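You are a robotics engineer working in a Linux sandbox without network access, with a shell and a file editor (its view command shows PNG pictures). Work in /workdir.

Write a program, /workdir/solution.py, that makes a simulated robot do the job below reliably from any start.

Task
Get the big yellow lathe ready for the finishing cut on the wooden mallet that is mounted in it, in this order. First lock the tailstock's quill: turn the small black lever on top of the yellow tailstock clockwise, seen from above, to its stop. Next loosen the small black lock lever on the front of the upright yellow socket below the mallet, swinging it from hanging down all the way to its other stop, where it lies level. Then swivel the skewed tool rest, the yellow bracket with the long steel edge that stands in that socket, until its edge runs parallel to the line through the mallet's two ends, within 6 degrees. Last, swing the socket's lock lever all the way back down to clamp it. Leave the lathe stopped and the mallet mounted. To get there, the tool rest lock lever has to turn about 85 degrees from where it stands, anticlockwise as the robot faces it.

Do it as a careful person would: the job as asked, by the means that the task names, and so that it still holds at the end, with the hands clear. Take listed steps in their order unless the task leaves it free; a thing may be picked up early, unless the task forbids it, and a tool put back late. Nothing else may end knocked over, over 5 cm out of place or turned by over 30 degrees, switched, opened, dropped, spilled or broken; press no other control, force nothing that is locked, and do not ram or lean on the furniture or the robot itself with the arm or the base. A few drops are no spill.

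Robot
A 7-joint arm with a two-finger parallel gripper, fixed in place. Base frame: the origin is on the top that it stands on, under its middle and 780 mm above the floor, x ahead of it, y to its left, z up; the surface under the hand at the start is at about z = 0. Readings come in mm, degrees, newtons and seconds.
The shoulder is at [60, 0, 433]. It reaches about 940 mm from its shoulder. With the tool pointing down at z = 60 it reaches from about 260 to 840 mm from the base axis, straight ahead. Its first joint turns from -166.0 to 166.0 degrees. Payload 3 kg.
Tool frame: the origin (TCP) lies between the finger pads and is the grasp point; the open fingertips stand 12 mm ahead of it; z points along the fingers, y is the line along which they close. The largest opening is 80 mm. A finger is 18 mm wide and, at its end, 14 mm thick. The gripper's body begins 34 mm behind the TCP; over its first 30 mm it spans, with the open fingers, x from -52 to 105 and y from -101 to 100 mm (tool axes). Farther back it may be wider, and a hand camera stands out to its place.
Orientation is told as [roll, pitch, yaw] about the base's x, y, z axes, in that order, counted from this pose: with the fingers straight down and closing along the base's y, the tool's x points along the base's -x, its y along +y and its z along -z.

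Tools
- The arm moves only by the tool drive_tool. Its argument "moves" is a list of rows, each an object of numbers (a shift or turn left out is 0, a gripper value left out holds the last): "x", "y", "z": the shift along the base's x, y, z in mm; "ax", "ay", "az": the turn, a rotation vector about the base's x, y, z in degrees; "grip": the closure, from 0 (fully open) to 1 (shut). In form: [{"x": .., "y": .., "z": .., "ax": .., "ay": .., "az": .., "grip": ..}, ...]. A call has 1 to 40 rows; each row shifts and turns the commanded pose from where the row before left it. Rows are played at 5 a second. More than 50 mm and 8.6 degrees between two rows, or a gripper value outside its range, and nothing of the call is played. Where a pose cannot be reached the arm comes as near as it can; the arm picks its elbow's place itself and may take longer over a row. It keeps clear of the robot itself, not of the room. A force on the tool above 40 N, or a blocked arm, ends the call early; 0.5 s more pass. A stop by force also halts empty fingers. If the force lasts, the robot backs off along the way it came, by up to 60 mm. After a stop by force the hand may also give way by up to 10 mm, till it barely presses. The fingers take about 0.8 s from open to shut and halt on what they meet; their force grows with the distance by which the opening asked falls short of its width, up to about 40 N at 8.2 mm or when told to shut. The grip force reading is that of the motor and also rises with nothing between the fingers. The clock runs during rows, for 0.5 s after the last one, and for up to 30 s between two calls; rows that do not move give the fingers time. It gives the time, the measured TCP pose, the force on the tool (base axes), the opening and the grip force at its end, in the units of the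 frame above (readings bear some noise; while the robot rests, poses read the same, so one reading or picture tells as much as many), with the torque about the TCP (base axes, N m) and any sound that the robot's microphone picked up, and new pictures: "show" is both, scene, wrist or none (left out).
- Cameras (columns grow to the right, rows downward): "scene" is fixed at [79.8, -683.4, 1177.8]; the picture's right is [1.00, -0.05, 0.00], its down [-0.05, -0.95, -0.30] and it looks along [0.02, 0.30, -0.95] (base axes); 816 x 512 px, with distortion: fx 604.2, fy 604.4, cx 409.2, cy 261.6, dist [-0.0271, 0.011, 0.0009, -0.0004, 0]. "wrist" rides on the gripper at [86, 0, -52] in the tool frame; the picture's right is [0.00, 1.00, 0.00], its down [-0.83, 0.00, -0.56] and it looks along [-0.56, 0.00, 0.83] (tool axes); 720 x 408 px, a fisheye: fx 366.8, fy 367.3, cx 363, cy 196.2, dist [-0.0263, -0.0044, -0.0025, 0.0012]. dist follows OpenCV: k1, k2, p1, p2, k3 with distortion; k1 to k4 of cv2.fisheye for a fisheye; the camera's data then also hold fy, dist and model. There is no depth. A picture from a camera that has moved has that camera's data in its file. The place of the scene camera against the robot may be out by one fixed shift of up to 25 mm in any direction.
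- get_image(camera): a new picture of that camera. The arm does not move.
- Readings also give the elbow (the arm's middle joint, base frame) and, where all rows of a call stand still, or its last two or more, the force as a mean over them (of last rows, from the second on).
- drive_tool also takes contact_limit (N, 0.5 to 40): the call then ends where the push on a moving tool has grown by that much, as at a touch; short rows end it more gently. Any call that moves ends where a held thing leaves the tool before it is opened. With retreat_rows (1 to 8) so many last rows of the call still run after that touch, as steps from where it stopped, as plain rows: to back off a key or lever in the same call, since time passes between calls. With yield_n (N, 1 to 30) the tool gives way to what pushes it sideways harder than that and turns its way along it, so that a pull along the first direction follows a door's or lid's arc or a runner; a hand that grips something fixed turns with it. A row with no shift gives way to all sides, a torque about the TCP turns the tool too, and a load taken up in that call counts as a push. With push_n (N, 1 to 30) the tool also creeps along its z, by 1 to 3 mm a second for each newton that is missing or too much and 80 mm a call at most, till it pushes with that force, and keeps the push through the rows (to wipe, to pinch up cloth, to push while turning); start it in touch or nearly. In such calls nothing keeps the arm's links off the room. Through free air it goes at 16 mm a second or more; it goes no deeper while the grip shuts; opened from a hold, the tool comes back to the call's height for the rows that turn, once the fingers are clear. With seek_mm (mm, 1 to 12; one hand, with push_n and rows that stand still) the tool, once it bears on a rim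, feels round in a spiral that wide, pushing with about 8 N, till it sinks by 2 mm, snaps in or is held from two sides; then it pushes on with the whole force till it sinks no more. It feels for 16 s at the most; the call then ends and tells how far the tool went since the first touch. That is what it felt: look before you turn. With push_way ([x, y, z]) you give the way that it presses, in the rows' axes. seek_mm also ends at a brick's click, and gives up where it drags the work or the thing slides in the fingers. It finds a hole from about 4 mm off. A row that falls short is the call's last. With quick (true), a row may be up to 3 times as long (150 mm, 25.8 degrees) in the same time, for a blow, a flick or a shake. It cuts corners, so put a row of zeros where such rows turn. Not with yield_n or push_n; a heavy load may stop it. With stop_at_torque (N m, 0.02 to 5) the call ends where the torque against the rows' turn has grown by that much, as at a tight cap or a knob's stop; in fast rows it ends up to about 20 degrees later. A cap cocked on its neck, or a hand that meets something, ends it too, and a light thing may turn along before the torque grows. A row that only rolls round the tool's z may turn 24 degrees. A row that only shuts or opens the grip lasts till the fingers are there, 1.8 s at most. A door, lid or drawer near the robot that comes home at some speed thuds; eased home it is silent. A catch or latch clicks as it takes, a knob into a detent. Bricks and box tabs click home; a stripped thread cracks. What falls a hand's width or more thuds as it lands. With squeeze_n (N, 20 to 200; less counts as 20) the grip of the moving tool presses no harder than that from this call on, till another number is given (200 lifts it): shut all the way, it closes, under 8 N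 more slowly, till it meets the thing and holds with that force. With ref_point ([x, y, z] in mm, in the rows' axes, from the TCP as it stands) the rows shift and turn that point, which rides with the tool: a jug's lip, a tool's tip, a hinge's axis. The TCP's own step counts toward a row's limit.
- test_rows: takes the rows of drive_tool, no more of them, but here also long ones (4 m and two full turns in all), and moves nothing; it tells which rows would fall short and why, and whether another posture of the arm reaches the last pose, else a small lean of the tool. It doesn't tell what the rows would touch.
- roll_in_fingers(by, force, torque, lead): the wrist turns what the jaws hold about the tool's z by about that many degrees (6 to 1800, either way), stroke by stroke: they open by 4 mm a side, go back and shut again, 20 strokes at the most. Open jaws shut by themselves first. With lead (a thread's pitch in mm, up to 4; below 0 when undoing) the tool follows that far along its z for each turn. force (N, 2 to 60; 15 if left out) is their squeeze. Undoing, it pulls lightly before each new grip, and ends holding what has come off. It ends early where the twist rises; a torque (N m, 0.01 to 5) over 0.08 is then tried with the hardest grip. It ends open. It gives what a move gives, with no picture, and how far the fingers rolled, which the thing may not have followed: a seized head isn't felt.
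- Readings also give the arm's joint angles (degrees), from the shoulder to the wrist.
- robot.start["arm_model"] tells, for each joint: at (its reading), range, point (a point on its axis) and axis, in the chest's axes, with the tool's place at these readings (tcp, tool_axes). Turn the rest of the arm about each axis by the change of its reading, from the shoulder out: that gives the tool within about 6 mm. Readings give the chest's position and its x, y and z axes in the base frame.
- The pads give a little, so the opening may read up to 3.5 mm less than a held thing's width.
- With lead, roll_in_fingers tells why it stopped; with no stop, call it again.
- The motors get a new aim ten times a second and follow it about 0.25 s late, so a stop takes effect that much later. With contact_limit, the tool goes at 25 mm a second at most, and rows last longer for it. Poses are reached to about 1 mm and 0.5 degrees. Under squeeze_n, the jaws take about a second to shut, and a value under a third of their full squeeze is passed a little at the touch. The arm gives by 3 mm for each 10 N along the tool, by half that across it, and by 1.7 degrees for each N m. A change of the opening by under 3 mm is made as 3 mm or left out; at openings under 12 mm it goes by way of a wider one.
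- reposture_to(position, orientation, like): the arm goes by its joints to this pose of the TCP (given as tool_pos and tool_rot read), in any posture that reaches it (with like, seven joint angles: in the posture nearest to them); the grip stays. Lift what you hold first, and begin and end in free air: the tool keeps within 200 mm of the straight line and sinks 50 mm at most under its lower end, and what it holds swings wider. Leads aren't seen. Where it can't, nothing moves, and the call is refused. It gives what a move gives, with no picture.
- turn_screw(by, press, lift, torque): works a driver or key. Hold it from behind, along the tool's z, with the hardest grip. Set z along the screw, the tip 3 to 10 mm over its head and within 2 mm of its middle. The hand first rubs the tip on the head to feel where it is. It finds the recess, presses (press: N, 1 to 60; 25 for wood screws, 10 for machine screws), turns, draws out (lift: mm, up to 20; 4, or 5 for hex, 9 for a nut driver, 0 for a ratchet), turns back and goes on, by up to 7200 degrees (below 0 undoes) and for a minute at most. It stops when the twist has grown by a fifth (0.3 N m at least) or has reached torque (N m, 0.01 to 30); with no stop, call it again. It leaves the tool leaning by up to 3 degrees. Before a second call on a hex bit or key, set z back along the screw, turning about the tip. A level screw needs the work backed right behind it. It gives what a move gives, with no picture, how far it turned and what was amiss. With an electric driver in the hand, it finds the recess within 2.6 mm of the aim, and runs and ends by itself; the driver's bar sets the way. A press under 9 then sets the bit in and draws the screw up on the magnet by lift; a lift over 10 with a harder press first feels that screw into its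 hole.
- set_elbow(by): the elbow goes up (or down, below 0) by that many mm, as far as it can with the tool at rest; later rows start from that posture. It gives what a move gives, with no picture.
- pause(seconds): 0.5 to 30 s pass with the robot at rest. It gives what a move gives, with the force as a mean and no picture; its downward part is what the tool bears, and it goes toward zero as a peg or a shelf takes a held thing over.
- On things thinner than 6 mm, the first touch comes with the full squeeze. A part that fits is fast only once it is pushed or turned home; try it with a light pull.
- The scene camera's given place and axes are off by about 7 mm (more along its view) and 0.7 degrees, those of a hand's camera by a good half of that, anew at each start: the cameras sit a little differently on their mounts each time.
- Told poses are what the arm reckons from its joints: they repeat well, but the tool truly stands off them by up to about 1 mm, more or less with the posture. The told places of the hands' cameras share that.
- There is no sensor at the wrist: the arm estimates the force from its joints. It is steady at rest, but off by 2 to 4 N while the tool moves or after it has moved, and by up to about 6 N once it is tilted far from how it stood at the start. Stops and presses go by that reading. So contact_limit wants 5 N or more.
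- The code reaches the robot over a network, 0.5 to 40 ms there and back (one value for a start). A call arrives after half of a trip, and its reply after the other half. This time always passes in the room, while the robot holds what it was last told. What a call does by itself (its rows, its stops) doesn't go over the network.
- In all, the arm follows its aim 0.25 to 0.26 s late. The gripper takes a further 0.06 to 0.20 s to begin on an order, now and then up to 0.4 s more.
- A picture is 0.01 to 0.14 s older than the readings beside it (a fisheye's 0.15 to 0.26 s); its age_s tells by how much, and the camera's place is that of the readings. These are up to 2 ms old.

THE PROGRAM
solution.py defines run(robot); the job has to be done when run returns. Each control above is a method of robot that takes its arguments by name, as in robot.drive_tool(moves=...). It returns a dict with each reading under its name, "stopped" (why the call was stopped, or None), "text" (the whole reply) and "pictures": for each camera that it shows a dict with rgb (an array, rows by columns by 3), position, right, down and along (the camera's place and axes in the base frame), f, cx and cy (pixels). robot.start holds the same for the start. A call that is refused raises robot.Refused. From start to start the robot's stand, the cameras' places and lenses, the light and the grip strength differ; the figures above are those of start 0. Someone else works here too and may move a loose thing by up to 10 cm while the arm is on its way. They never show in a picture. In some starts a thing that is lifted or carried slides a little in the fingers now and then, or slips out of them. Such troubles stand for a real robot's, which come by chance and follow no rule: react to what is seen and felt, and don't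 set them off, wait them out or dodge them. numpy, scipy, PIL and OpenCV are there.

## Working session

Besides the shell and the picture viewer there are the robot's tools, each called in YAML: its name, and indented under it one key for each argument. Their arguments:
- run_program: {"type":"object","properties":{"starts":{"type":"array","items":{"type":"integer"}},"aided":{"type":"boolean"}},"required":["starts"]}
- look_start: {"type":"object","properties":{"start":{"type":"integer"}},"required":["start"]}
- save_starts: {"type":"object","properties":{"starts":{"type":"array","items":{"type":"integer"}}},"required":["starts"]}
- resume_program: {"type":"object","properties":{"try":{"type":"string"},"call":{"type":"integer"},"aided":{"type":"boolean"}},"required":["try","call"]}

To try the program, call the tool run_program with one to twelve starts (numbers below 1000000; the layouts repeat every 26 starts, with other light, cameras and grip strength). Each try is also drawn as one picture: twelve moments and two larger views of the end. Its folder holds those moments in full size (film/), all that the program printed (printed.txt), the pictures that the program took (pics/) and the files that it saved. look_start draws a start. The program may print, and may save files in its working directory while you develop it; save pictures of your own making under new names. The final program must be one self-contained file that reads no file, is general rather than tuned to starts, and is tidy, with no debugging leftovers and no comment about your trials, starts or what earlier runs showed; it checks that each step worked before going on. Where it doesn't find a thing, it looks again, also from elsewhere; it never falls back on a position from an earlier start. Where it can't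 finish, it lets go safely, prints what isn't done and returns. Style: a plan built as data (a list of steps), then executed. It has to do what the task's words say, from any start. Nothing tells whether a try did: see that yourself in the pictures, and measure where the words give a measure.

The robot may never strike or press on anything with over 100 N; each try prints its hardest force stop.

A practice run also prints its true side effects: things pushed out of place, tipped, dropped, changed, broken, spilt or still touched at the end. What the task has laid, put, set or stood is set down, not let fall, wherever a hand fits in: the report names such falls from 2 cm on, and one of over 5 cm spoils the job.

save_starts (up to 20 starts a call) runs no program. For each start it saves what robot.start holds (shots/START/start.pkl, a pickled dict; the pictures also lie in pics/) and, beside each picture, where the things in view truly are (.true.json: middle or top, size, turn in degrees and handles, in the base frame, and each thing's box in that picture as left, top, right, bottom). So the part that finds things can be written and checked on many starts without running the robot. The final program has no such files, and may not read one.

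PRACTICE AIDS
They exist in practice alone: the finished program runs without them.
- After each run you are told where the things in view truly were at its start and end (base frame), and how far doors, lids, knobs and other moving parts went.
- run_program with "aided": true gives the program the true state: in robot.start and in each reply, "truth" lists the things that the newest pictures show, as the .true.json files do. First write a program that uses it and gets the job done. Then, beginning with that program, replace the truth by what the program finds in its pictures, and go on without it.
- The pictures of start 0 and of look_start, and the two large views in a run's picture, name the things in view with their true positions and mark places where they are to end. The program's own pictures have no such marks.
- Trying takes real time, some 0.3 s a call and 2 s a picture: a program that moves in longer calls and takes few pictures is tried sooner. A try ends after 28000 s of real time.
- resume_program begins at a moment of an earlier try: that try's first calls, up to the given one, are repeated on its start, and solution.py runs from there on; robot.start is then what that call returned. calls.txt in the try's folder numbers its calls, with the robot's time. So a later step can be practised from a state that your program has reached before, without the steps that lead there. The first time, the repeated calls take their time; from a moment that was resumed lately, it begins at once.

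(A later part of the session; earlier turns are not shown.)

View /workdir/v/m_scene_0.png

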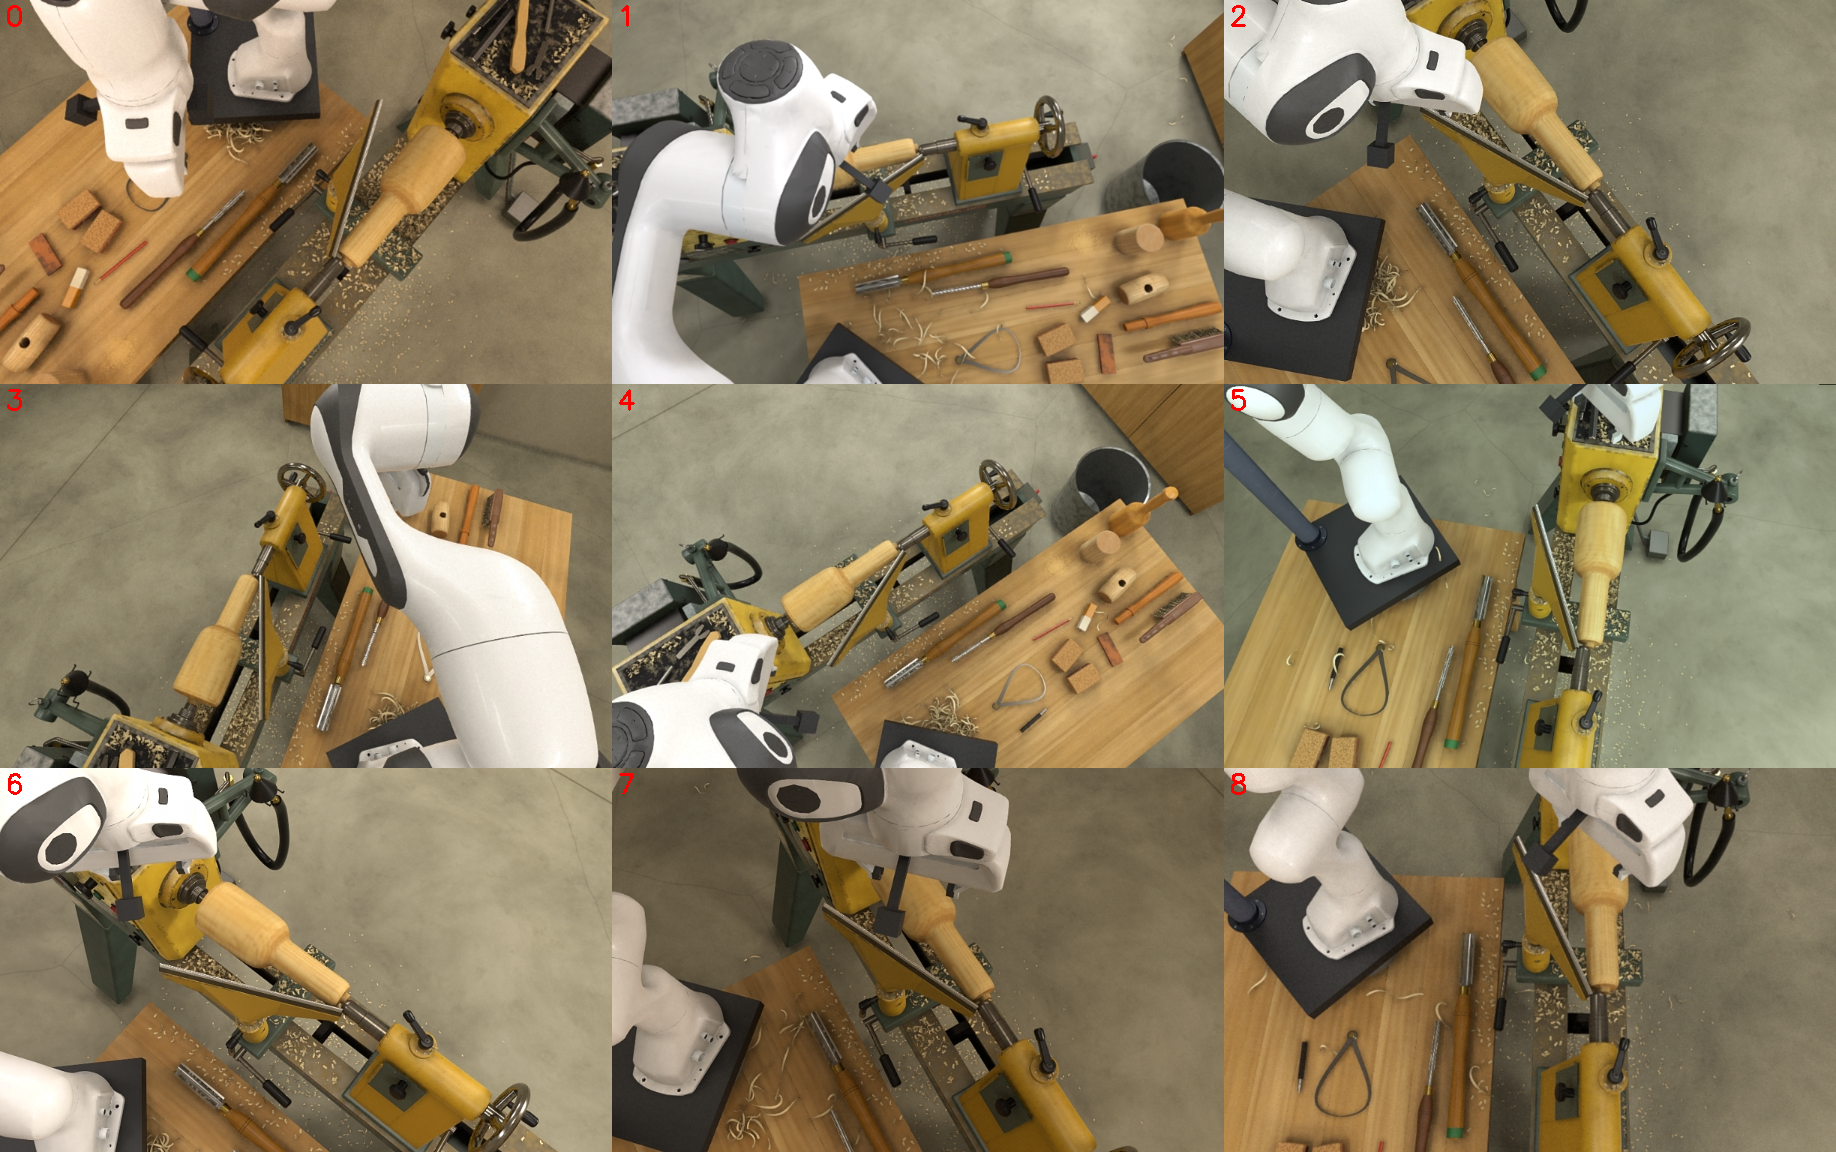

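View /workdir/v/m_scene_1.png

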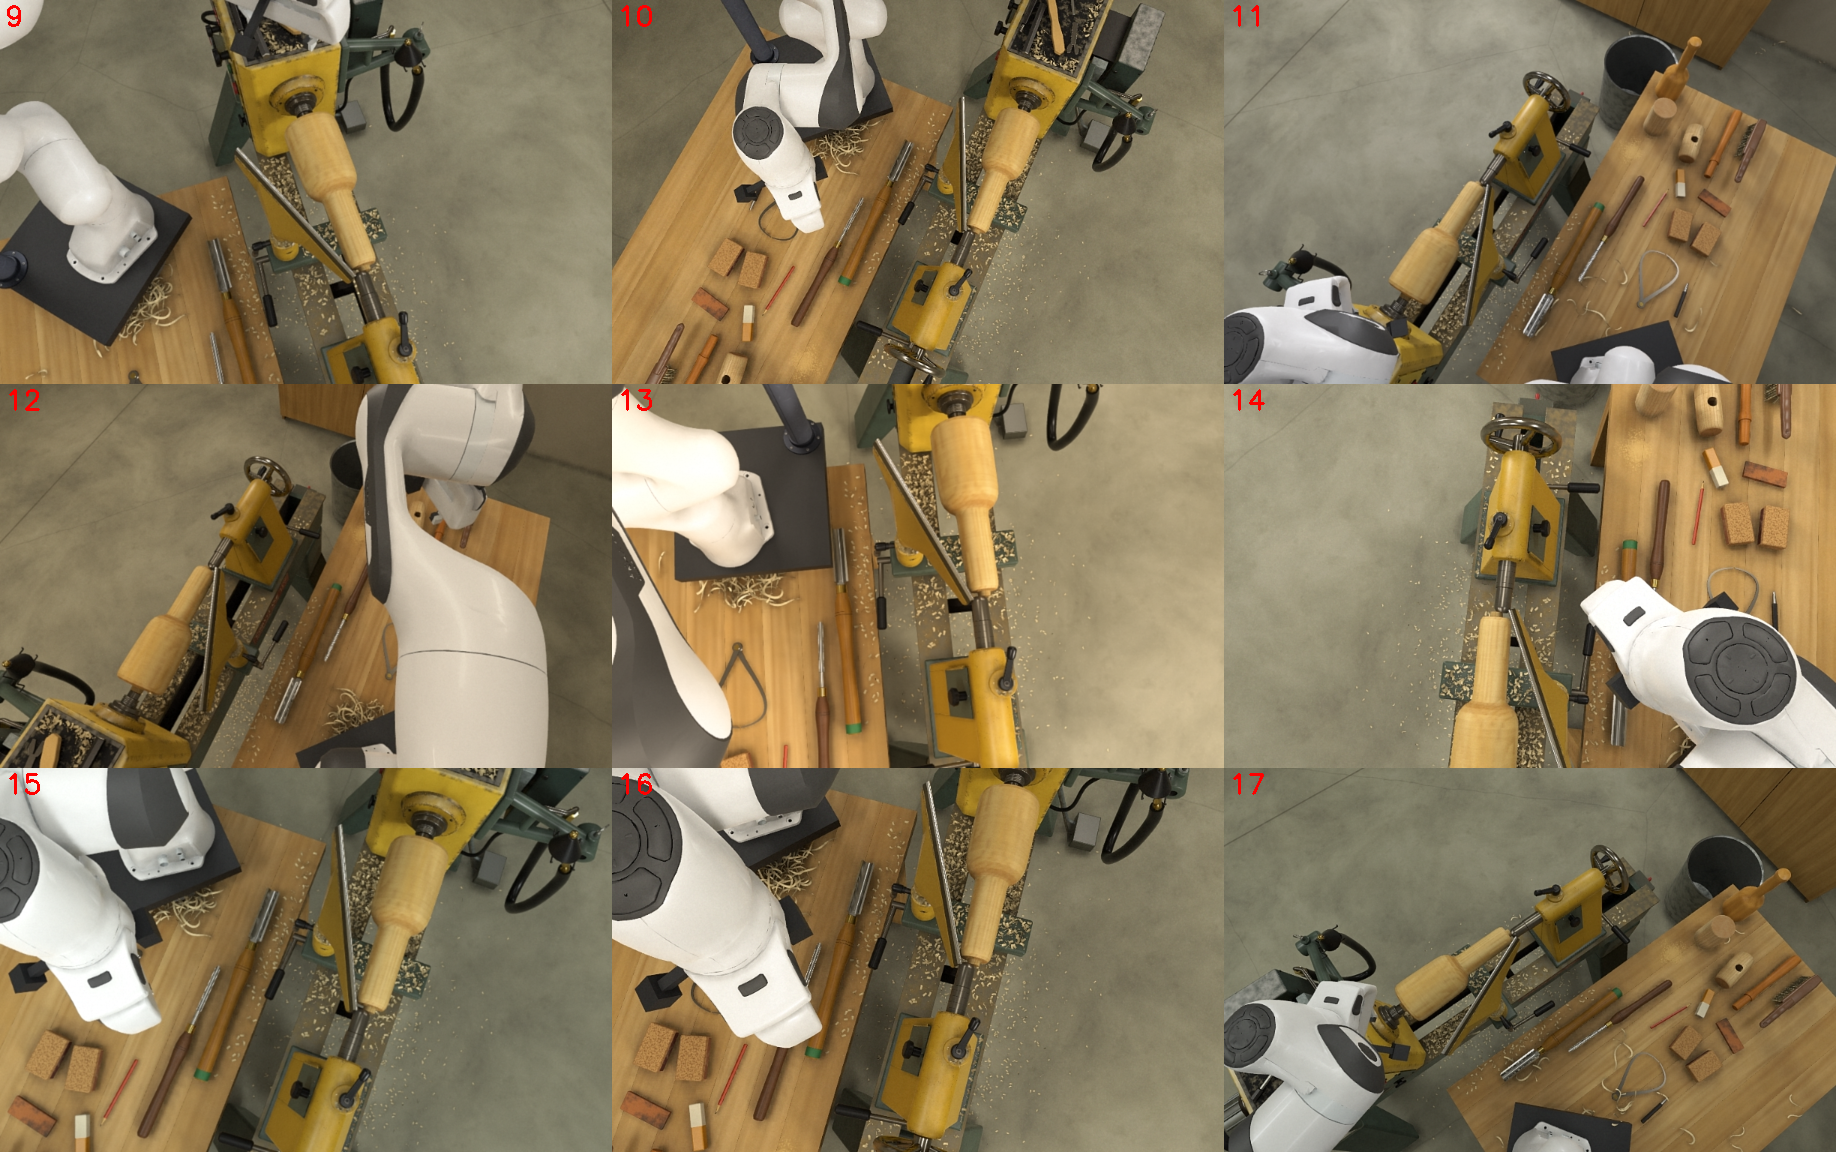

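View /workdir/v/m_scene_2.png

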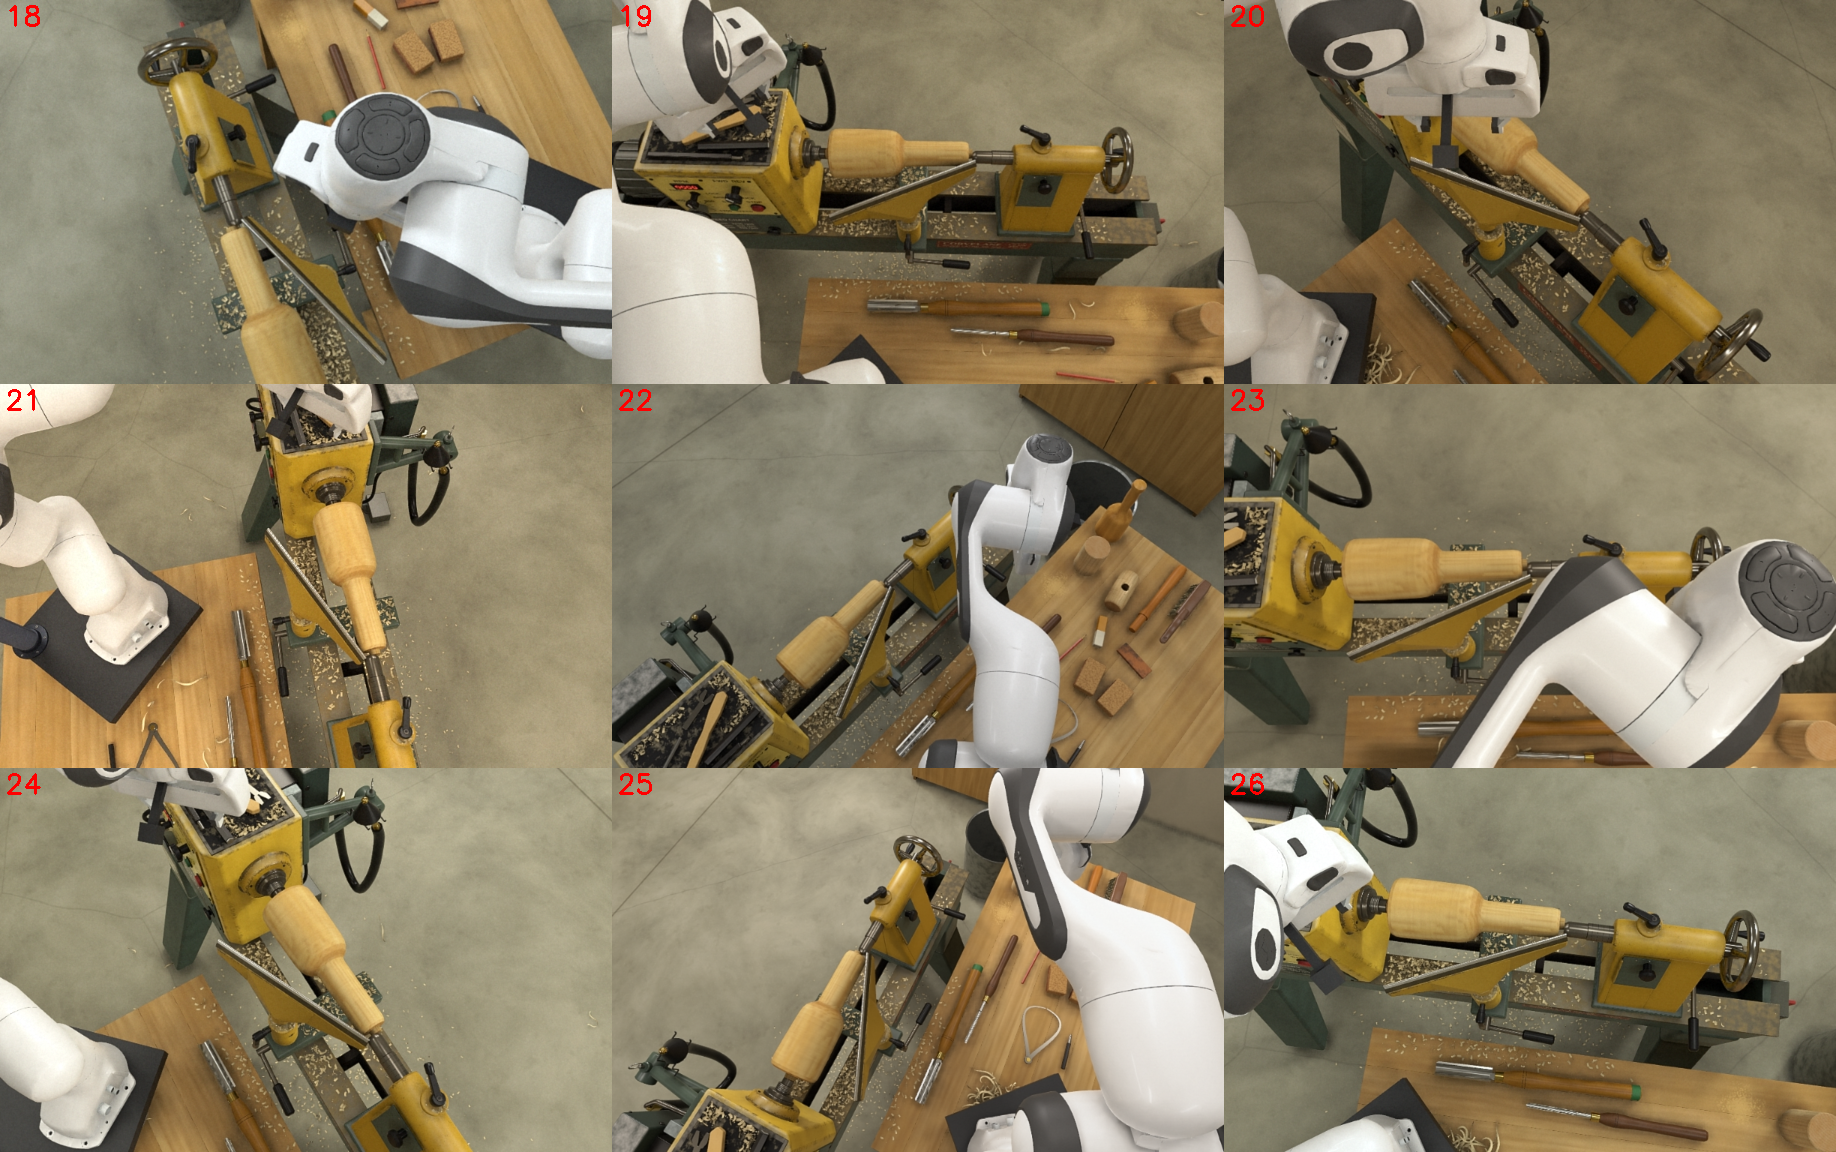

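View /workdir/v/m_wrist_1.png

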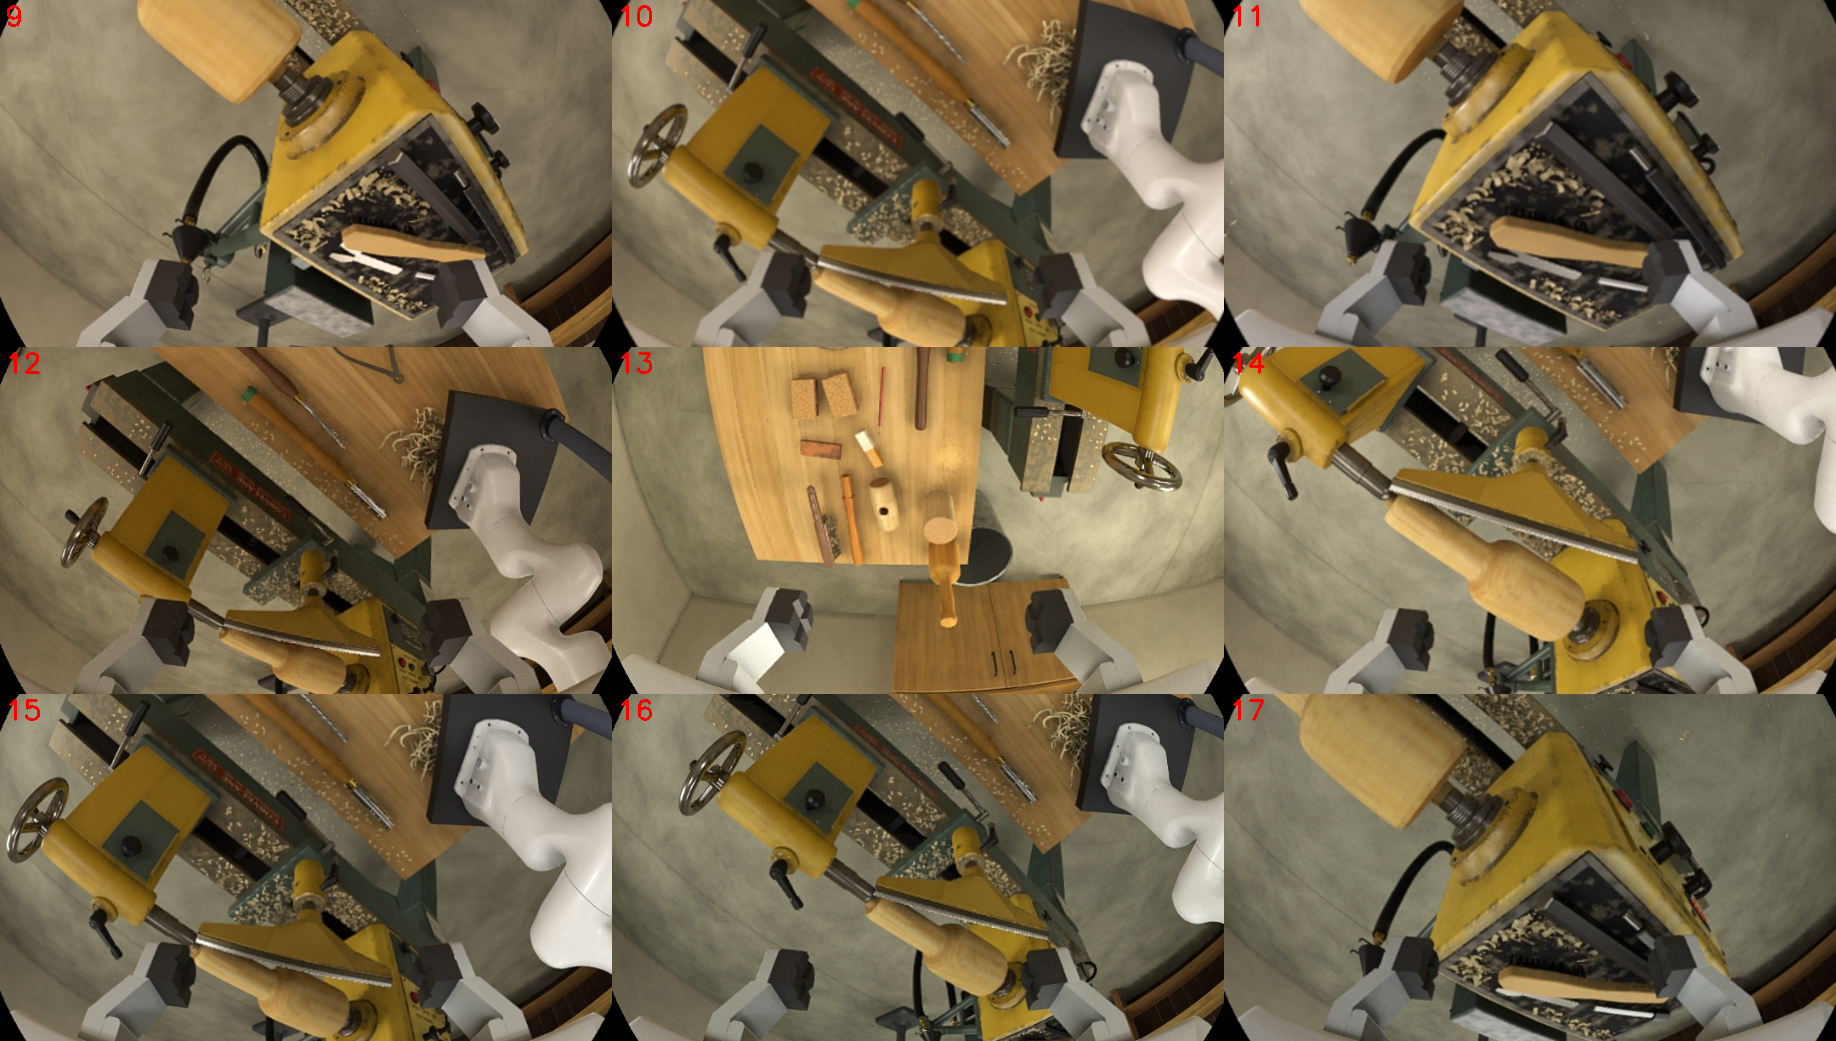

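```bash
cd /workdir; cat > kin.py <<'E'
import numpy as np, pickle, json
from scipy.spatial.transform import Rotation as Rot
from scipy.optimize import least_squares
R0=np.diag([-1.,1,-1])
def rv(v): return Rot.from_rotvec(np.radians(v)).as_matrix()
def rpy2R(r): return Rot.from_euler('xyz',r,degrees=True).as_matrix()@R0
def R2rpy(R): return Rot.from_matrix(R@R0).as_euler('xyz',degrees=True)
class Arm:
    def __init__(s,st):
        m=st['arm_model']; s.at=np.array(m['at']); s.rng=np.array(m['range'])
        C=np.array(st['chest axes']).T; c=np.array(st['chest position'])
        s.pt=np.array(m['point'])@C.T+c; s.ax=np.array(m['axis'])@C.T
        s.ax/=np.linalg.norm(s.ax,axis=1)[:,None]
        s.tcp=C@np.array(m['tcp'])+c; s.R=C@np.array(m['tool_axes']).T
    def fk(s,q):
        R=np.eye(3);t=np.zeros(3);P=[];A=[]
        for i in range(7):
            P.append(R@s.pt[i]+t);A.append(R@s.ax[i])
            Ri=rv(s.ax[i]*(q[i]-s.at[i])); t=t+R@(s.pt[i]-Ri@s.pt[i]); R=R@Ri
        return R@s.tcp+t,R@s.R,np.array(P),np.array(A)
    def ik(s,p,R,q0,it=60):
        q=np.array(q0,float)
        for _ in range(it):
            pp,RR,P,A=s.fk(q)
            e=np.r_[p-pp,200*Rot.from_matrix(R@RR.T).as_rotvec()]
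            if np.linalg.norm(e)<0.2: return q,True
            J=np.vstack([np.cross(A,pp-P).T,200*A.T])
            free=np.ones(7,bool)
            for k in range(3):
                Jf=J*free
                dq=np.degrees(Jf.T@np.linalg.solve(Jf@Jf.T+100*np.eye(6),e))
                hit=((q<=s.rng[:,0])&(dq<0))|((q>=s.rng[:,1])&(dq>0))
                if not hit.any(): break
                free&=~hit
            dq*=min(1,15/np.abs(dq).max())
            q=np.clip(q+dq,s.rng[:,0],s.rng[:,1])
        return q,False
def load(s): return pickle.load(open(f'/workdir/shots/{s}/start.pkl','rb'))
def truth(s):
    T={}
    for c in ('scene','wrist'):
        for t in json.load(open(f'/workdir/shots/{s}/pics/000_{c}.true.json'))['things']: T[t['name']]=t
    return T
def lathe(T):
    v=np.array(T['tool rest lock lever']['axis']); v/=np.linalg.norm(v); z=np.array([0,0,1.]); u=np.cross(v,z)
    o=np.array(T['tool rest']['pivot']); o[2]=0
    return o,np.c_[u,v,z]
E
python3 - <<'E'
from kin import *
allT={}
for s in range(32):
    T=truth(s);o,L=lathe(T)
    for n,t in T.items():
        allT.setdefault(n,[]).append((L.T@(np.array(t['centre'])-o), L.T@(np.array(t['pivot'])-o) if 'pivot' in t else None, L.T@(np.array(t['handles'][0])-o) if 'handles' in t else None, {k:v for k,v in t.items() if k not in('centre','pivot','handles','box','name')}))
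np.set_printoptions(precision=1,suppress=True)
for n,l in allT.items():
    print(n,len(l),[np.mean([x[i] for x in l],0) if l[0][i] is not None else None for i in range(3)],np.std([x[0] for x in l],0),l[0][3])
a=Arm(load(0))
for s in (1,2,13,23):
    d=load(s); p,R,P,A=a.fk(d['joint angles']); print(p,d['tool_pos'],R2rpy(R))
print(a.fk(np.zeros(7)))
E
```

```text
quill lock lever 32 [array([-272.2, -126.6,  410. ]), array([-284.1, -123.6,  387. ]), array([-247.1, -133.3,  422. ])] [0.1 0.1 0. ] {'moves': 'turns', 'axis': [0.0, 0.0, 1.0], 'now': 80.0, 'shut_open': [0.0, 90.0]}
tool rest lock lever 32 [array([  0.1,  58.8, 201. ]), array([  0.1,  29.1, 215. ]), array([ -0. ,  66.4, 176. ])] [0.3 0.6 0. ] {'moves': 'turns', 'axis': [-0.71, 0.71, 0.0], 'now': 0.0, 'shut_open': [0.0, 90.0]}
tool rest 32 [array([  6.7, -11. , 318. ]), array([  0.,   0., 270.]), array([-102.2,  -67.6,  343. ])] [0.3 0.3 0. ] {'moves': 'turns', 'axis': [0.0, 0.0, 1.0], 'now': 19.7, 'shut_open': [-25.0, 25.0]}
live centre 21 [array([-161.1, -107.6,  350. ]), array([-162.4, -107.7,  350. ]), None] [0.2 0.2 0. ] {'moves': 'turns', 'axis': [-0.71, -0.71, 0.0], 'now': 0.0, 'shut_open': [0.0, 360.0]}
tailstock quill 20 [array([-246.3, -107.8,  350. ]), None, None] [0.3 0.3 0. ] {'moves': 'slides', 'axis': [0.71, 0.71, 0.0], 'now': -0.2, 'shut_open': [-40.0, 40.0]}
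tailstock door 17 [array([-297.3,  -57.7,  292. ]), array([-252.2,  -58.9,  281. ]), array([-300.3,  -47.6,  321. ])] [0.4 0.4 0. ] {'moves': 'turns', 'axis': [-0.2, 0.2, -0.96], 'now': -0.0, 'shut_open': [0.0, 100.0]}
mallet blank 22 [array([  21.5, -112. ,  349. ]), None, None] [0.4 0.4 0. ] {'size': [108.0, 108.0, 321.0], 'yaw': 42.0, 'tilt': 90, 'foot_top_z': [294.0, 404.0]}
wire brush 16 [array([355. , -91.9, 480. ]), None, None] [0. 0. 0.] {'size': [157.0, 24.0, 23.0], 'yaw': -106.0, 'tilt': 0, 'foot_top_z': [468.0, 491.0]}
small spanner 15 [array([ 348. , -144.4,  470. ]), None, None] [0.3 0.3 0. ] {'size': [82.0, 28.0, 4.0], 'yaw': -120.0, 'tilt': 0, 'foot_top_z': [468.0, 472.0]}
direction knob 13 [array([340. ,  24.6, 407. ]), array([339.7,   4. , 407. ]), array([339.7,  28. , 407. ])] [0.3 0.3 0. ] {'moves': 'turns', 'axis': [0.71, -0.71, 0.0], 'now': -30.0, 'shut_open': [-30.0, 30.0]}
headstock mat 14 [array([ 381.3, -100.1,  467. ]), None, None] [0.3 0.5 0. ] {'size': [249.0, 170.0, 3.0], 'yaw': -135.0, 'tilt': 0, 'foot_top_z': [465.0, 468.0]}
indexing bar 13 [array([398. , -27.7, 475. ]), None, None] [0.3 0.3 0. ] {'size': [180.0, 10.0, 14.0], 'yaw': -135.0, 'tilt': 0, 'foot_top_z': [468.0, 482.0]}
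hexagon bar 18 [array([328.3, -52.6, 476. ]), None, None] [0.3 0.3 0. ] {'size': [133.0, 15.0, 18.0], 'yaw': -132.0, 'tilt': 30, 'foot_top_z': [464.0, 487.0]}
stop button 12 [array([329.6,   8.4, 305. ]), None, array([329.5,  12.7, 305. ])] [0.2 0.2 0. ] {'moves': 'slides', 'axis': [0.71, -0.71, 0.0], 'now': -0.0, 'shut_open': [0.0, 4.0]}
start button 9 [array([382.7,   9. , 305. ]), None, array([382.7,  13.3, 305. ])] [0.3 0.3 0. ] {'moves': 'slides', 'axis': [0.71, -0.71, 0.0], 'now': -0.0, 'shut_open': [0.0, 4.0]}
centre drift 11 [array([ 446.8, -103.3,  474. ]), None, None] [0.2 0.2 0. ] {'size': [97.0, 15.0, 15.0], 'yaw': -110.0, 'tilt': 23, 'foot_top_z': [462.0, 486.0]}
tailstock hand wheel 6 [array([-452.5, -110.4,  348. ]), array([-452.3, -107.7,  350. ]), array([-497.1, -154.9,  306. ])] [0.2 0.3 0. ] {'moves': 'turns', 'axis': [0.71, 0.71, 0.0], 'now': -14.1, 'shut_open': [-3600.0, 3600.0]}
spindle lock knob 10 [array([440.8,  24.5, 370. ]), array([441.2,   4.2, 370. ]), array([441.2,  28.2, 370. ])] [0.3 0.3 0. ] {'moves': 'turns', 'axis': [0.71, -0.71, 0.0], 'now': 0.0, 'shut_open': [0.0, 90.0]}
speed dial 3 [array([462.7,  21. , 298. ]), array([462.7,   4. , 298. ]), array([462.9,  25.9, 298. ])] [0.3 0.3 0. ] {'moves': 'turns', 'axis': [0.71, -0.71, 0.0], 'now': 90.0, 'shut_open': [0.0, 270.0]}
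lathe spindle 9 [array([ 485.2, -107.6,  350. ]), array([ 247.6, -107.6,  350. ]), array([ 563.7, -107.1,  350. ])] [0.2 0.2 0. ] {'moves': 'turns', 'axis': [-0.71, -0.71, 0.0], 'now': 0.0, 'shut_open': [0.0, 360.0]}
blow gun 9 [array([ 234. , -340.2,  394. ]), None, None] [0.2 0.2 0. ] {'size': [54.0, 68.0, 114.0], 'yaw': -135.0, 'tilt': 2, 'foot_top_z': [336.0, 452.0]}
tool rest post 5 [array([  0.,   0., 213.]), None, array([  0.,   0., 286.])] [0. 0. 0.] {'moves': 'slides', 'axis': [0.0, 0.0, 1.0], 'now': 0.0, 'shut_open': [-24.0, 25.0]}
banjo lock lever 1 [array([-89.8,  70. , 115. ]), array([ -4.9,  43.1, 115. ]), array([-120.2,   73.5,  115. ])] [0. 0. 0.] {'moves': 'turns', 'axis': [-0.71, 0.71, 0.0], 'now': -0.0, 'shut_open': [0.0, 50.0]}
tailstock 1 [array([-326., -103.,  203.]), None, array([-362., -108.,  350.])] [0. 0. 0.] {'moves': 'slides', 'axis': [0.0, -1.0, 0.0], 'now': 0.0, 'shut_open': [-160.0, 200.0]}
[ 224.4 -410.9  630.5] [224.0, -411.0, 630.9] [-0.1  0.   0.1]
[ 257.1 -286.   555.7] [257.2, -286.0, 555.6] [-0.1 -0.1 -0.3]
[532.8 157.2 655.7] [532.9, 157.4, 655.9] [-0.   0.1 -0.2]
[ 328.3 -356.8  609.6] [327.8, -357.2, 609.6] [ 0.  -0.1  0. ]
(array([ -28. ,    0.2, 1339.8]), array([[ 1., -0., -0.],
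       [ 0.,  1.,  0.],
       [ 0., -0.,  1.]]), array([[  60. ,    0. ,  432.8],
       [  60. ,    0. ,  432.8],
       [  60. ,   -0. ,  748.8],
       [ 142.5,    0.1,  748.8],
       [  60. ,   -0. , 1132.8],
       [  60. ,   -0. , 1132.8],
       [ -28. ,    0.1, 1239.8]]), array([[ 0.,  0.,  1.],
       [-0.,  1.,  0.],
       [-0.,  0.,  1.],
       [-0.,  1., -0.],
       [ 0.,  0.,  1.],
       [-0.,  1., -0.],
       [-0.,  0.,  1.]]))
```

```bash
cd /workdir; cat > base.py <<'E'
import numpy as np, pickle
from scipy.spatial.transform import Rotation as Rot
np.set_printoptions(precision=1,suppress=True,linewidth=200)
R0=np.diag([-1.,1,-1])
def rv(v): return Rot.from_rotvec(np.radians(v)).as_matrix()
def rpy2R(r): return Rot.from_euler('xyz',r,degrees=True).as_matrix()@R0
def R2rpy(R): return Rot.from_matrix(R@R0).as_euler('xyz',degrees=True)
def unit(v): v=np.array(v,float); return v/np.linalg.norm(v)
def frame(z,xhint):
    z=unit(z); x=unit(np.array(xhint,float)-z*np.dot(xhint,z)); return np.c_[x,np.cross(z,x),z]
CP=np.array([86,0,-52.]); CR=np.c_[[0,1,0],unit([-.83,0,-.56]),unit([-.56,0,.83])]
def campose(c,t,up):
    a=unit(np.array(t,float)-c); d=-unit(np.array(up,float)-a*np.dot(up,a)); Rc=np.c_[np.cross(d,a),d,a]
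    R=Rc@CR.T; return np.array(c,float)-R@CP,R
class Dev:
    def __init__(s,robot,o=None,L=None):
        s.r=robot; s.last=robot.start; s.n=0
        if o is None:
            T={t['name']:t for t in robot.start['truth']}
            v=unit(T['tool rest lock lever']['axis']); z=np.array([0,0,1.]); L=np.c_[np.cross(v,z),v,z]
            o=np.array(T['tool rest']['pivot']); o[2]=0
        s.o=np.array(o,float); s.L=np.array(L)
    def pose(s): return s.L.T@(np.array(s.last['tool_pos'])-s.o), s.L.T@rpy2R(s.last['tool_rot'])
    def rows(s,poses,step=40,astep=8,grip=None):
        p,R=s.pose(); rows=[]
        for p1,R1 in poses:
            p1=np.array(p1,float)
            d=s.L@(p1-p); w=s.L@np.degrees(Rot.from_matrix(R1@R.T).as_rotvec())
            n=max(1,int(np.ceil(max(np.linalg.norm(d)/step,np.linalg.norm(w)/astep))))
            for i in range(n):
                r=dict(zip(('x','y','z','ax','ay','az'),[float(x) for x in np.r_[d,w]/n]))
                if grip is not None: r['grip']=grip
                rows.append(r)
            p,R=p1,R1
        return rows
    def go(s,poses,step=40,astep=8,grip=None,tag='',**kw):
        rows=s.rows(poses,step,astep,grip)
        for i in range(0,len(rows),40):
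            s.last=s.r.drive_tool(moves=rows[i:i+40],**kw)
            if s.last['stopped']: break
        s.rep(tag,poses[-1]); return s.last
    def grip(s,g,**kw):
        s.last=s.r.drive_tool(moves=[{'grip':g}],**kw); s.rep('grip')
    def rep(s,tag,goal=None):
        p,R=s.pose(); l=s.last
        e='' if goal is None else f"err {p-goal[0]} {np.degrees(Rot.from_matrix(R@goal[1].T).as_rotvec())}"
        tr=''
        if 'truth' in l: tr=str([t['now'] for t in l['truth'] if t['name'] in('quill lock lever','tool rest lock lever','tool rest')])
        print(tag,'t',l['time'],'p',p,e,'F',s.L.T@l['ft_force'],'M',np.round(s.L.T@l['moment'],2).tolist(),'w',l['gripper_width'],l['gripper_force'],'q',np.round(l['joint angles']).astype(int).tolist(),l['stopped'],tr, [x for x in l['text'].split('\n') if 'sound' in x.lower() or 'heard' in x.lower()])
    def pic(s,name,cam='wrist'):
        r=s.r.get_image(camera=cam); P=r['pictures'][cam]
        pickle.dump(dict(pic=P,o=s.o,L=s.L,truth=r.get('truth'),tool_pos=s.last['tool_pos'],tool_rot=s.last['tool_rot'],q=s.last['joint angles']),open(f'{name}.pkl','wb'))
        return r
E
python3 - <<'E'
from kin import *
from base import campose
d=load(1);a=Arm(d);o,L=lathe(truth(1))
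q=np.array(d['joint angles'])
for c,t,up in [((0,20,680),(-50,-60,300),(0,1,0)),((-284,-40,600),(-284,-124,400),(0,1,0)),((-284,-10,520),(-284,-124,400),(0,1,0)),((0,170,480),(0,50,200),(0,1,0)),((-170,170,330),(0,50,200),(0,0,-1)),((-170,170,330),(0,50,200),(0,0,1)),((-170,90,250),(0,50,200),(0,0,-1)),((-60,200,280),(0,50,200),(0,0,-1)),((120,170,330),(0,50,200),(0,0,-1))]:
    p,R=campose(np.array(c),t,up)
    q1,ok=a.ik(o+L@p,L@R,q)
    print(c,p.round(),R[:,2].round(2),R[:,0].round(2),ok,q1.round())
E
```

```text
(0, 20, 680) [-11. -40. 600.] [-0.1  0.4 -0.9] [0.1 0.9 0.4] True [-68.  -1.   5.  93. -14. 107. -18.]
(-284, -40, 600) [-284. -114.  532.] [ 0.   0.2 -1. ] [0.  1.  0.2] True [-79.  43. -14.  39.   1. 107. -45.]
(-284, -10, 520) [-284. -103.  483.] [ 0.  -0.2 -1. ] [ 0.   1.  -0.2] True [-76.  21. -17.  85.  14.  69. -51.]
(0, 170, 480) [  0.  95. 413.] [ 0.   0.2 -1. ] [0.  1.  0.2] True [-74. -27.  -0. 147.  -6.  69. -27.]
(-170, 170, 330) [-89. 112. 317.] [ 0.3 -0.2 -0.9] [-0.8  0.5 -0.4] True [ -60.  -14.  -37.  150.   19.   50. -119.]
(-170, 170, 330) [-125.  138.  246.] [ 0.8 -0.6  0. ] [-0.  0.  1.] True [-92.  42. -31. 118.  62. 122.  11.]
(-170, 90, 250) [-73.  67. 265.] [ 0.6 -0.1 -0.8] [-0.8  0.2 -0.6] True [ -58.   11.  -38.  134.   40.   71. -153.]
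(-60, 200, 280) [-23. 107. 277.] [ 0.2 -0.5 -0.9] [-0.3  0.8 -0.5] True [-47. -24. -42. 169.  35.  20. -97.]
(120, 170, 330) [ 51. 101. 308.] [-0.2 -0.2 -0.9] [ 0.7  0.7 -0.3] True [-104.  -45.   54.  174.   54.   30.  -11.]
```

```bash
cd /workdir; cat > ex1.py <<'E'
def run(robot):
    D=Dev(robot)
    D.rep('start')
    V=[('a',(0,20,680),(-50,-60,300),(0,1,0)),
       ('b',(-284,-90,620),(-284,-124,400),(0,1,0)),
       ('c',(-274,-10,500),(-274,-124,410),(0,0,-1)),
       (None,(-100,170,600),(-100,50,300),(0,1,0)),
       ('d',(0,170,480),(0,50,200),(0,1,0)),
       ('e',(-60,200,280),(0,50,200),(0,0,-1)),
       ('f',(-150,170,300),(0,50,200),(0,0,-1)),
       ('g',(-150,110,260),(0,55,200),(0,0,-1)),
       (None,(-150,170,330),(0,50,200),(0,0,-1)),
       ('h',(0,170,300),(0,50,200),(0,0,-1)),
       ('i',(0,90,470),(0,50,200),(0,1,0)),
       ]
    for n,c,t,up in V:
        p,R=campose(np.array(c,float),t,up)
        D.go([(p,R)],tag=str(n))
        if D.last['stopped']: break
        if n:
            D.last=robot.pause(seconds=0.5); r=D.pic(n)
    print(r['text']); print(D.last['text']); print(list(D.last))
    D.pic('scene','scene')
E
cat base.py ex1.py > solution.py
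```

```text
(no output)
```

run_program:
  starts: [1]
  aided: true

```text
start 1: the program ran to its end; ended at 28 s after 30 calls; force stops 0; side effects: none; picture: runs/003_start1/film.png
truly, at the start (base frame, mm): quill lock lever middle [105.0, -699.0, 410.0], turned to 80.0 degrees (shut 0.0, open 90.0); tool rest lock lever middle [167.0, -376.0, 201.0], turned to 0.0 degrees (shut 0.0, open 90.0); tool rest middle [221.0, -420.0, 318.0], turned to 19.7 degrees (shut -25.0, open 25.0); mallet blank middle [303.0, -481.0, 349.0], turned 42.0 degrees; live centre middle [170.0, -607.0, 350.0], turned to 0.0 degrees (shut 0.0, open 360.0); wire brush middle [524.0, -231.0, 480.0], turned -106.0 degrees; small spanner middle [557.0, -273.0, 470.0], turned -120.0 degrees; direction knob middle [431.0, -160.0, 407.0], turned to -30.0 degrees (shut -30.0, open 30.0); tailstock quill middle [110.0, -668.0, 350.0], slid to -0.2 (shut -40.0, open 40.0); headstock mat middle [549.0, -219.0, 467.0], turned -135.0 degrees; indexing bar middle [509.0, -156.0, 475.0], turned -135.0 degrees
truly, at the end (base frame, mm): quill lock lever middle [105.0, -699.0, 410.0], turned to 80.0 degrees (shut 0.0, open 90.0); tool rest lock lever middle [167.0, -376.0, 201.0], turned to 0.0 degrees (shut 0.0, open 90.0); tool rest middle [221.0, -420.0, 318.0], turned to 19.7 degrees (shut -25.0, open 25.0); mallet blank middle [303.0, -481.0, 349.0], turned 42.0 degrees; live centre middle [170.0, -607.0, 350.0], turned to 0.0 degrees (shut 0.0, open 360.0); tool rest banjo middle [257.0, -471.0, 131.0], slid to 0.7 (shut -30.0, open 70.0); tailstock quill middle [110.0, -668.0, 350.0], slid to -0.2 (shut -40.0, open 40.0); banjo lock lever middle [95.0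, -431.0, 115.0], turned to -0.0 degrees (shut 0.0, open 50.0); tailstock door middle [39.0, -668.0, 292.0], turned to -0.0 degrees (shut 0.0, open 100.0); direction knob middle [431.0, -160.0, 407.0], turned to -30.0 degrees (shut -30.0, open 30.0); stop button middle [436.0, -178.0, 305.0], slid to -0.0 (shut 0.0, open 4.0); hexagon bar middle [478.0, -222.0, 476.0], turned -132.0 degrees; wire brush middle [524.0, -231.0, 480.0], turned -106.0 degrees; start button middle [473.0, -141.0, 305.0], slid to -0.0 (shut 0.0, open 4.0); small spanner middle [557.0, -273.0, 470.0], turned -120.0 degrees; tailstock middle [51.0, -721.0, 203.0], slid to 0.0 (shut -160.0, open 200.0)
truly, parts that move: quill lock lever turns from 0 (shut) to 90 (open) degrees: 80 at the start, 80 to 80 on the way, 80 at the end; tool rest lock lever turns from 0 (shut) to 90 (open) degrees: 0 at the start, 0 to 0 on the way, 0 at the end; tool rest turns from -25 (shut) to 25 (open) degrees: 19.7 at the start, 19.7 to 19.7 on the way, 19.7 at the end; live centre turns from 0 (shut) to 360 (open) degrees: 0 at the start, 0 to 0 on the way, 0 at the end; direction knob turns from -30 (shut) to 30 (open) degrees: -30 at the start, -30 to -30 on the way, -30 at the end; tailstock quill slides from -40 (shut) to 40 (open) mm: -0.2 at the start, -0.2 to -0.2 on the way, -0.2 at the end; tailstock door turns from 0 (shut) to 100 (open) degrees: -0 at the start, -0 to -0 on the way, -0 at the end; tailstock hand wheel turns from -3600 (shut) to 3600 (open) degrees: -14.1 at the start, -14.1 to -14.1 on the way, -14.1 at the end
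 80.0 0.0 q [-66, -1, 2, 93, -14, 106, -18] None [80.0, 0.0, 19.7] []
b t 5.1 p [-211.6 -116.9  552.8] err [72.4 28.8 16.5] [-0.6  2.2  0.2] F [-2.9 -0.6 -0.6] M [0.16, -0.25, -0.15] w 80.0 0.0 q [-75, 47, -7, 28, -13, 124, -40] None [80.0, 0.0, 19.7] []
c t 8.0 p [-273.2 -108.1  477.3] err [ 0.8 -0.4  0.7] [ 0.1 -0.  -0.1] F [-1.2 -1.9 -0.7] M [0.24, -0.17, -0.05] w 80.0 0.0 q [-88, 16, -2, 94, 15, 58, -52] None [80.0, 0.0, 19.7] []
None t 11.0 p [-100.5   98.4  530.2] err [-0.5  1.4 -0.8] [-0.4  0.1  0. ] F [-2.4 -2.1 -0.7] M [0.23, -0.25, -0.01] w 80.0 0.0 q [-86, -20, 1, 124, -8, 85, -39] None [80.0, 0.0, 19.7] []
d t 12.3 p [  0.4  94.8 412.7] err [ 0.4 -0.5 -0.1] [ 0.5 -0.2 -0. ] F [-2.3 -0.4  0. ] M [0.08, -0.1, -0.13] w 80.0 0.1 q [-82, -26, 7, 146, -3, 70, -30] None [80.0, 0.0, 19.7] []
e t 15.2 p [-22.9 106.6 276.9] err [-0.2 -0.1 -0.5] [-0.2  0.1 -0.1] F [-0.7 -2.7  1. ] M [0.16, 0.01, 0.05] w 80.0 0.0 q [-51, -22, -37, 168, 42, 21, -102] None [80.0, 0.0, 19.7] []
f t 17.6 p [-71.9 107.4 295.3] err [-0.3  0.1 -0. ] [-0.1 -0.2  0.2] F [-1.8 -2.7 -1.4] M [0.11, -0.06, 0.17] w 80.0 0.1 q [-51, -13, -45, 152, 27, 46, -122] None [80.0, 0.0, 19.7] []
g t 19.8 p [-55.9  75.2 267.6] err [-0.  -0.3  0.2] [0.  0.1 0.2] F [-0.9 -3.5  0.7] M [0.26, -0.01, 0.14] w 80.0 0.0 q [-45, 4, -48, 142, 39, 61, -146] None [80.0, 0.0, 19.7] []
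None t 22.0 p [-72.8 108.1 314.1] err [-0.2  0.1  0.3] [ 0.1  0.3 -0.2] F [-2.3 -2.5 -1.7] M [0.15, -0.19, 0.02] w 80.0 0.0 q [-53, -18, -42, 154, 13, 44, -109] None [80.0, 0.0, 19.7] []
h t 23.9 p [ -0.   73.1 273.4] err [-0.   0.2 -0.6] [-0.4 -0.1  0. ] F [-1.8 -1.8  0.4] M [0.23, -0.18, 0.08] w 80.0 0.2 q [-60, -16, -16, 168, 18, 13, -48] None [80.0, 0.0, 19.7] []
i t 26.9 p [ -0.7  34.8 387. ] err [-0.7 -0.1  1. ] [ 0.2  0.1 -0.4] F [-3.7 -0.3 -3.7] M [0.35, -0.35, -0.23] w 80.0 0.1 q [-70, -6, 2, 130, -10, 80, -19] None [80.0, 0.0, 19.7] []
taken
time: 27.9
tool_pos: [183.1, -392.9, 386.7]
tool_rot: [0.0, 25.8, -45.3]
ft_force: [-2.2, -2.8, -3.6]
mean force: [-2.33, -2.77, -3.65]
moment: [0.49, 0.04, -0.21]
gripper_width: 80.0
gripper_force: 0.0
joint angles: [-69.7, -6.0, 1.5, 130.1, -9.7, 80.1, -19.1]
elbow: [79.1, -45.0, 756.0]
chest position: [0.0, -0.0, 432.8]
chest axes: [[1.0, 0.0, 0.0], [0.0, 1.0, 0.0], [0.0, 0.0, 1.0]]
['stopped', 'text', 'time', 'tool_pos', 'tool_rot', 'ft_force', 'mean force', 'moment', 'gripper_width', 'gripper_force', 'joint angles', 'elbow', 'chest position', 'chest axes', 'truth', 'pictures']
```

```bash
cd /workdir; ls runs/003_start1 runs/003_start1/pics; cat runs/003_start1/calls.txt | head -8 | cut -c1-200; cat > show.py <<'E'
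import sys,pickle,cv2,numpy as np
# show.py out run names... 
out,run=sys.argv[1:3]; names=sys.argv[3:]
ims=[]
for n in names:
    d=pickle.load(open(f'{run}/{n}.pkl','rb')); im=d['pic']['rgb'][...,::-1].copy()
    im=cv2.resize(im,(900,510),interpolation=cv2.INTER_CUBIC)
    cv2.putText(im,n,(5,25),0,0.9,(0,0,255),2); ims.append(im)
if len(ims)%2: ims.append(ims[0]*0)
cv2.imwrite(out,np.vstack([np.hstack(ims[i:i+2]) for i in range(0,len(ims),2)]))
E
python3 show.py v/a.png runs/003_start1 a b c d;python3 show.py v/b.png runs/003_start1 e f g h i
```

```text
runs/003_start1:
a.pkl
b.pkl
c.pkl
calls.txt
d.pkl
e.pkl
f.pkl
film
film.png
g.pkl
h.pkl
i.pkl
pics
printed.txt
scene.pkl
solution.py

runs/003_start1/pics:
000_scene.json
000_scene.png
000_wrist.json
000_wrist.png
003_wrist.json
003_wrist.png
007_wrist.json
007_wrist.png
010_wrist.json
010_wrist.png
015_wrist.json
015_wrist.png
019_wrist.json
019_wrist.png
022_wrist.json
022_wrist.png
025_wrist.json
025_wrist.png
030_wrist.json
030_wrist.png
034_wrist.json
034_wrist.png
035_scene.json
035_scene.png
1 2.0 s drive_tool
2 3.0 s pause
3 3.0 s get_image
4 5.1 s drive_tool
5 6.1 s pause
6 6.1 s get_image
7 8.0 s drive_tool
8 9.0 s pause
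```

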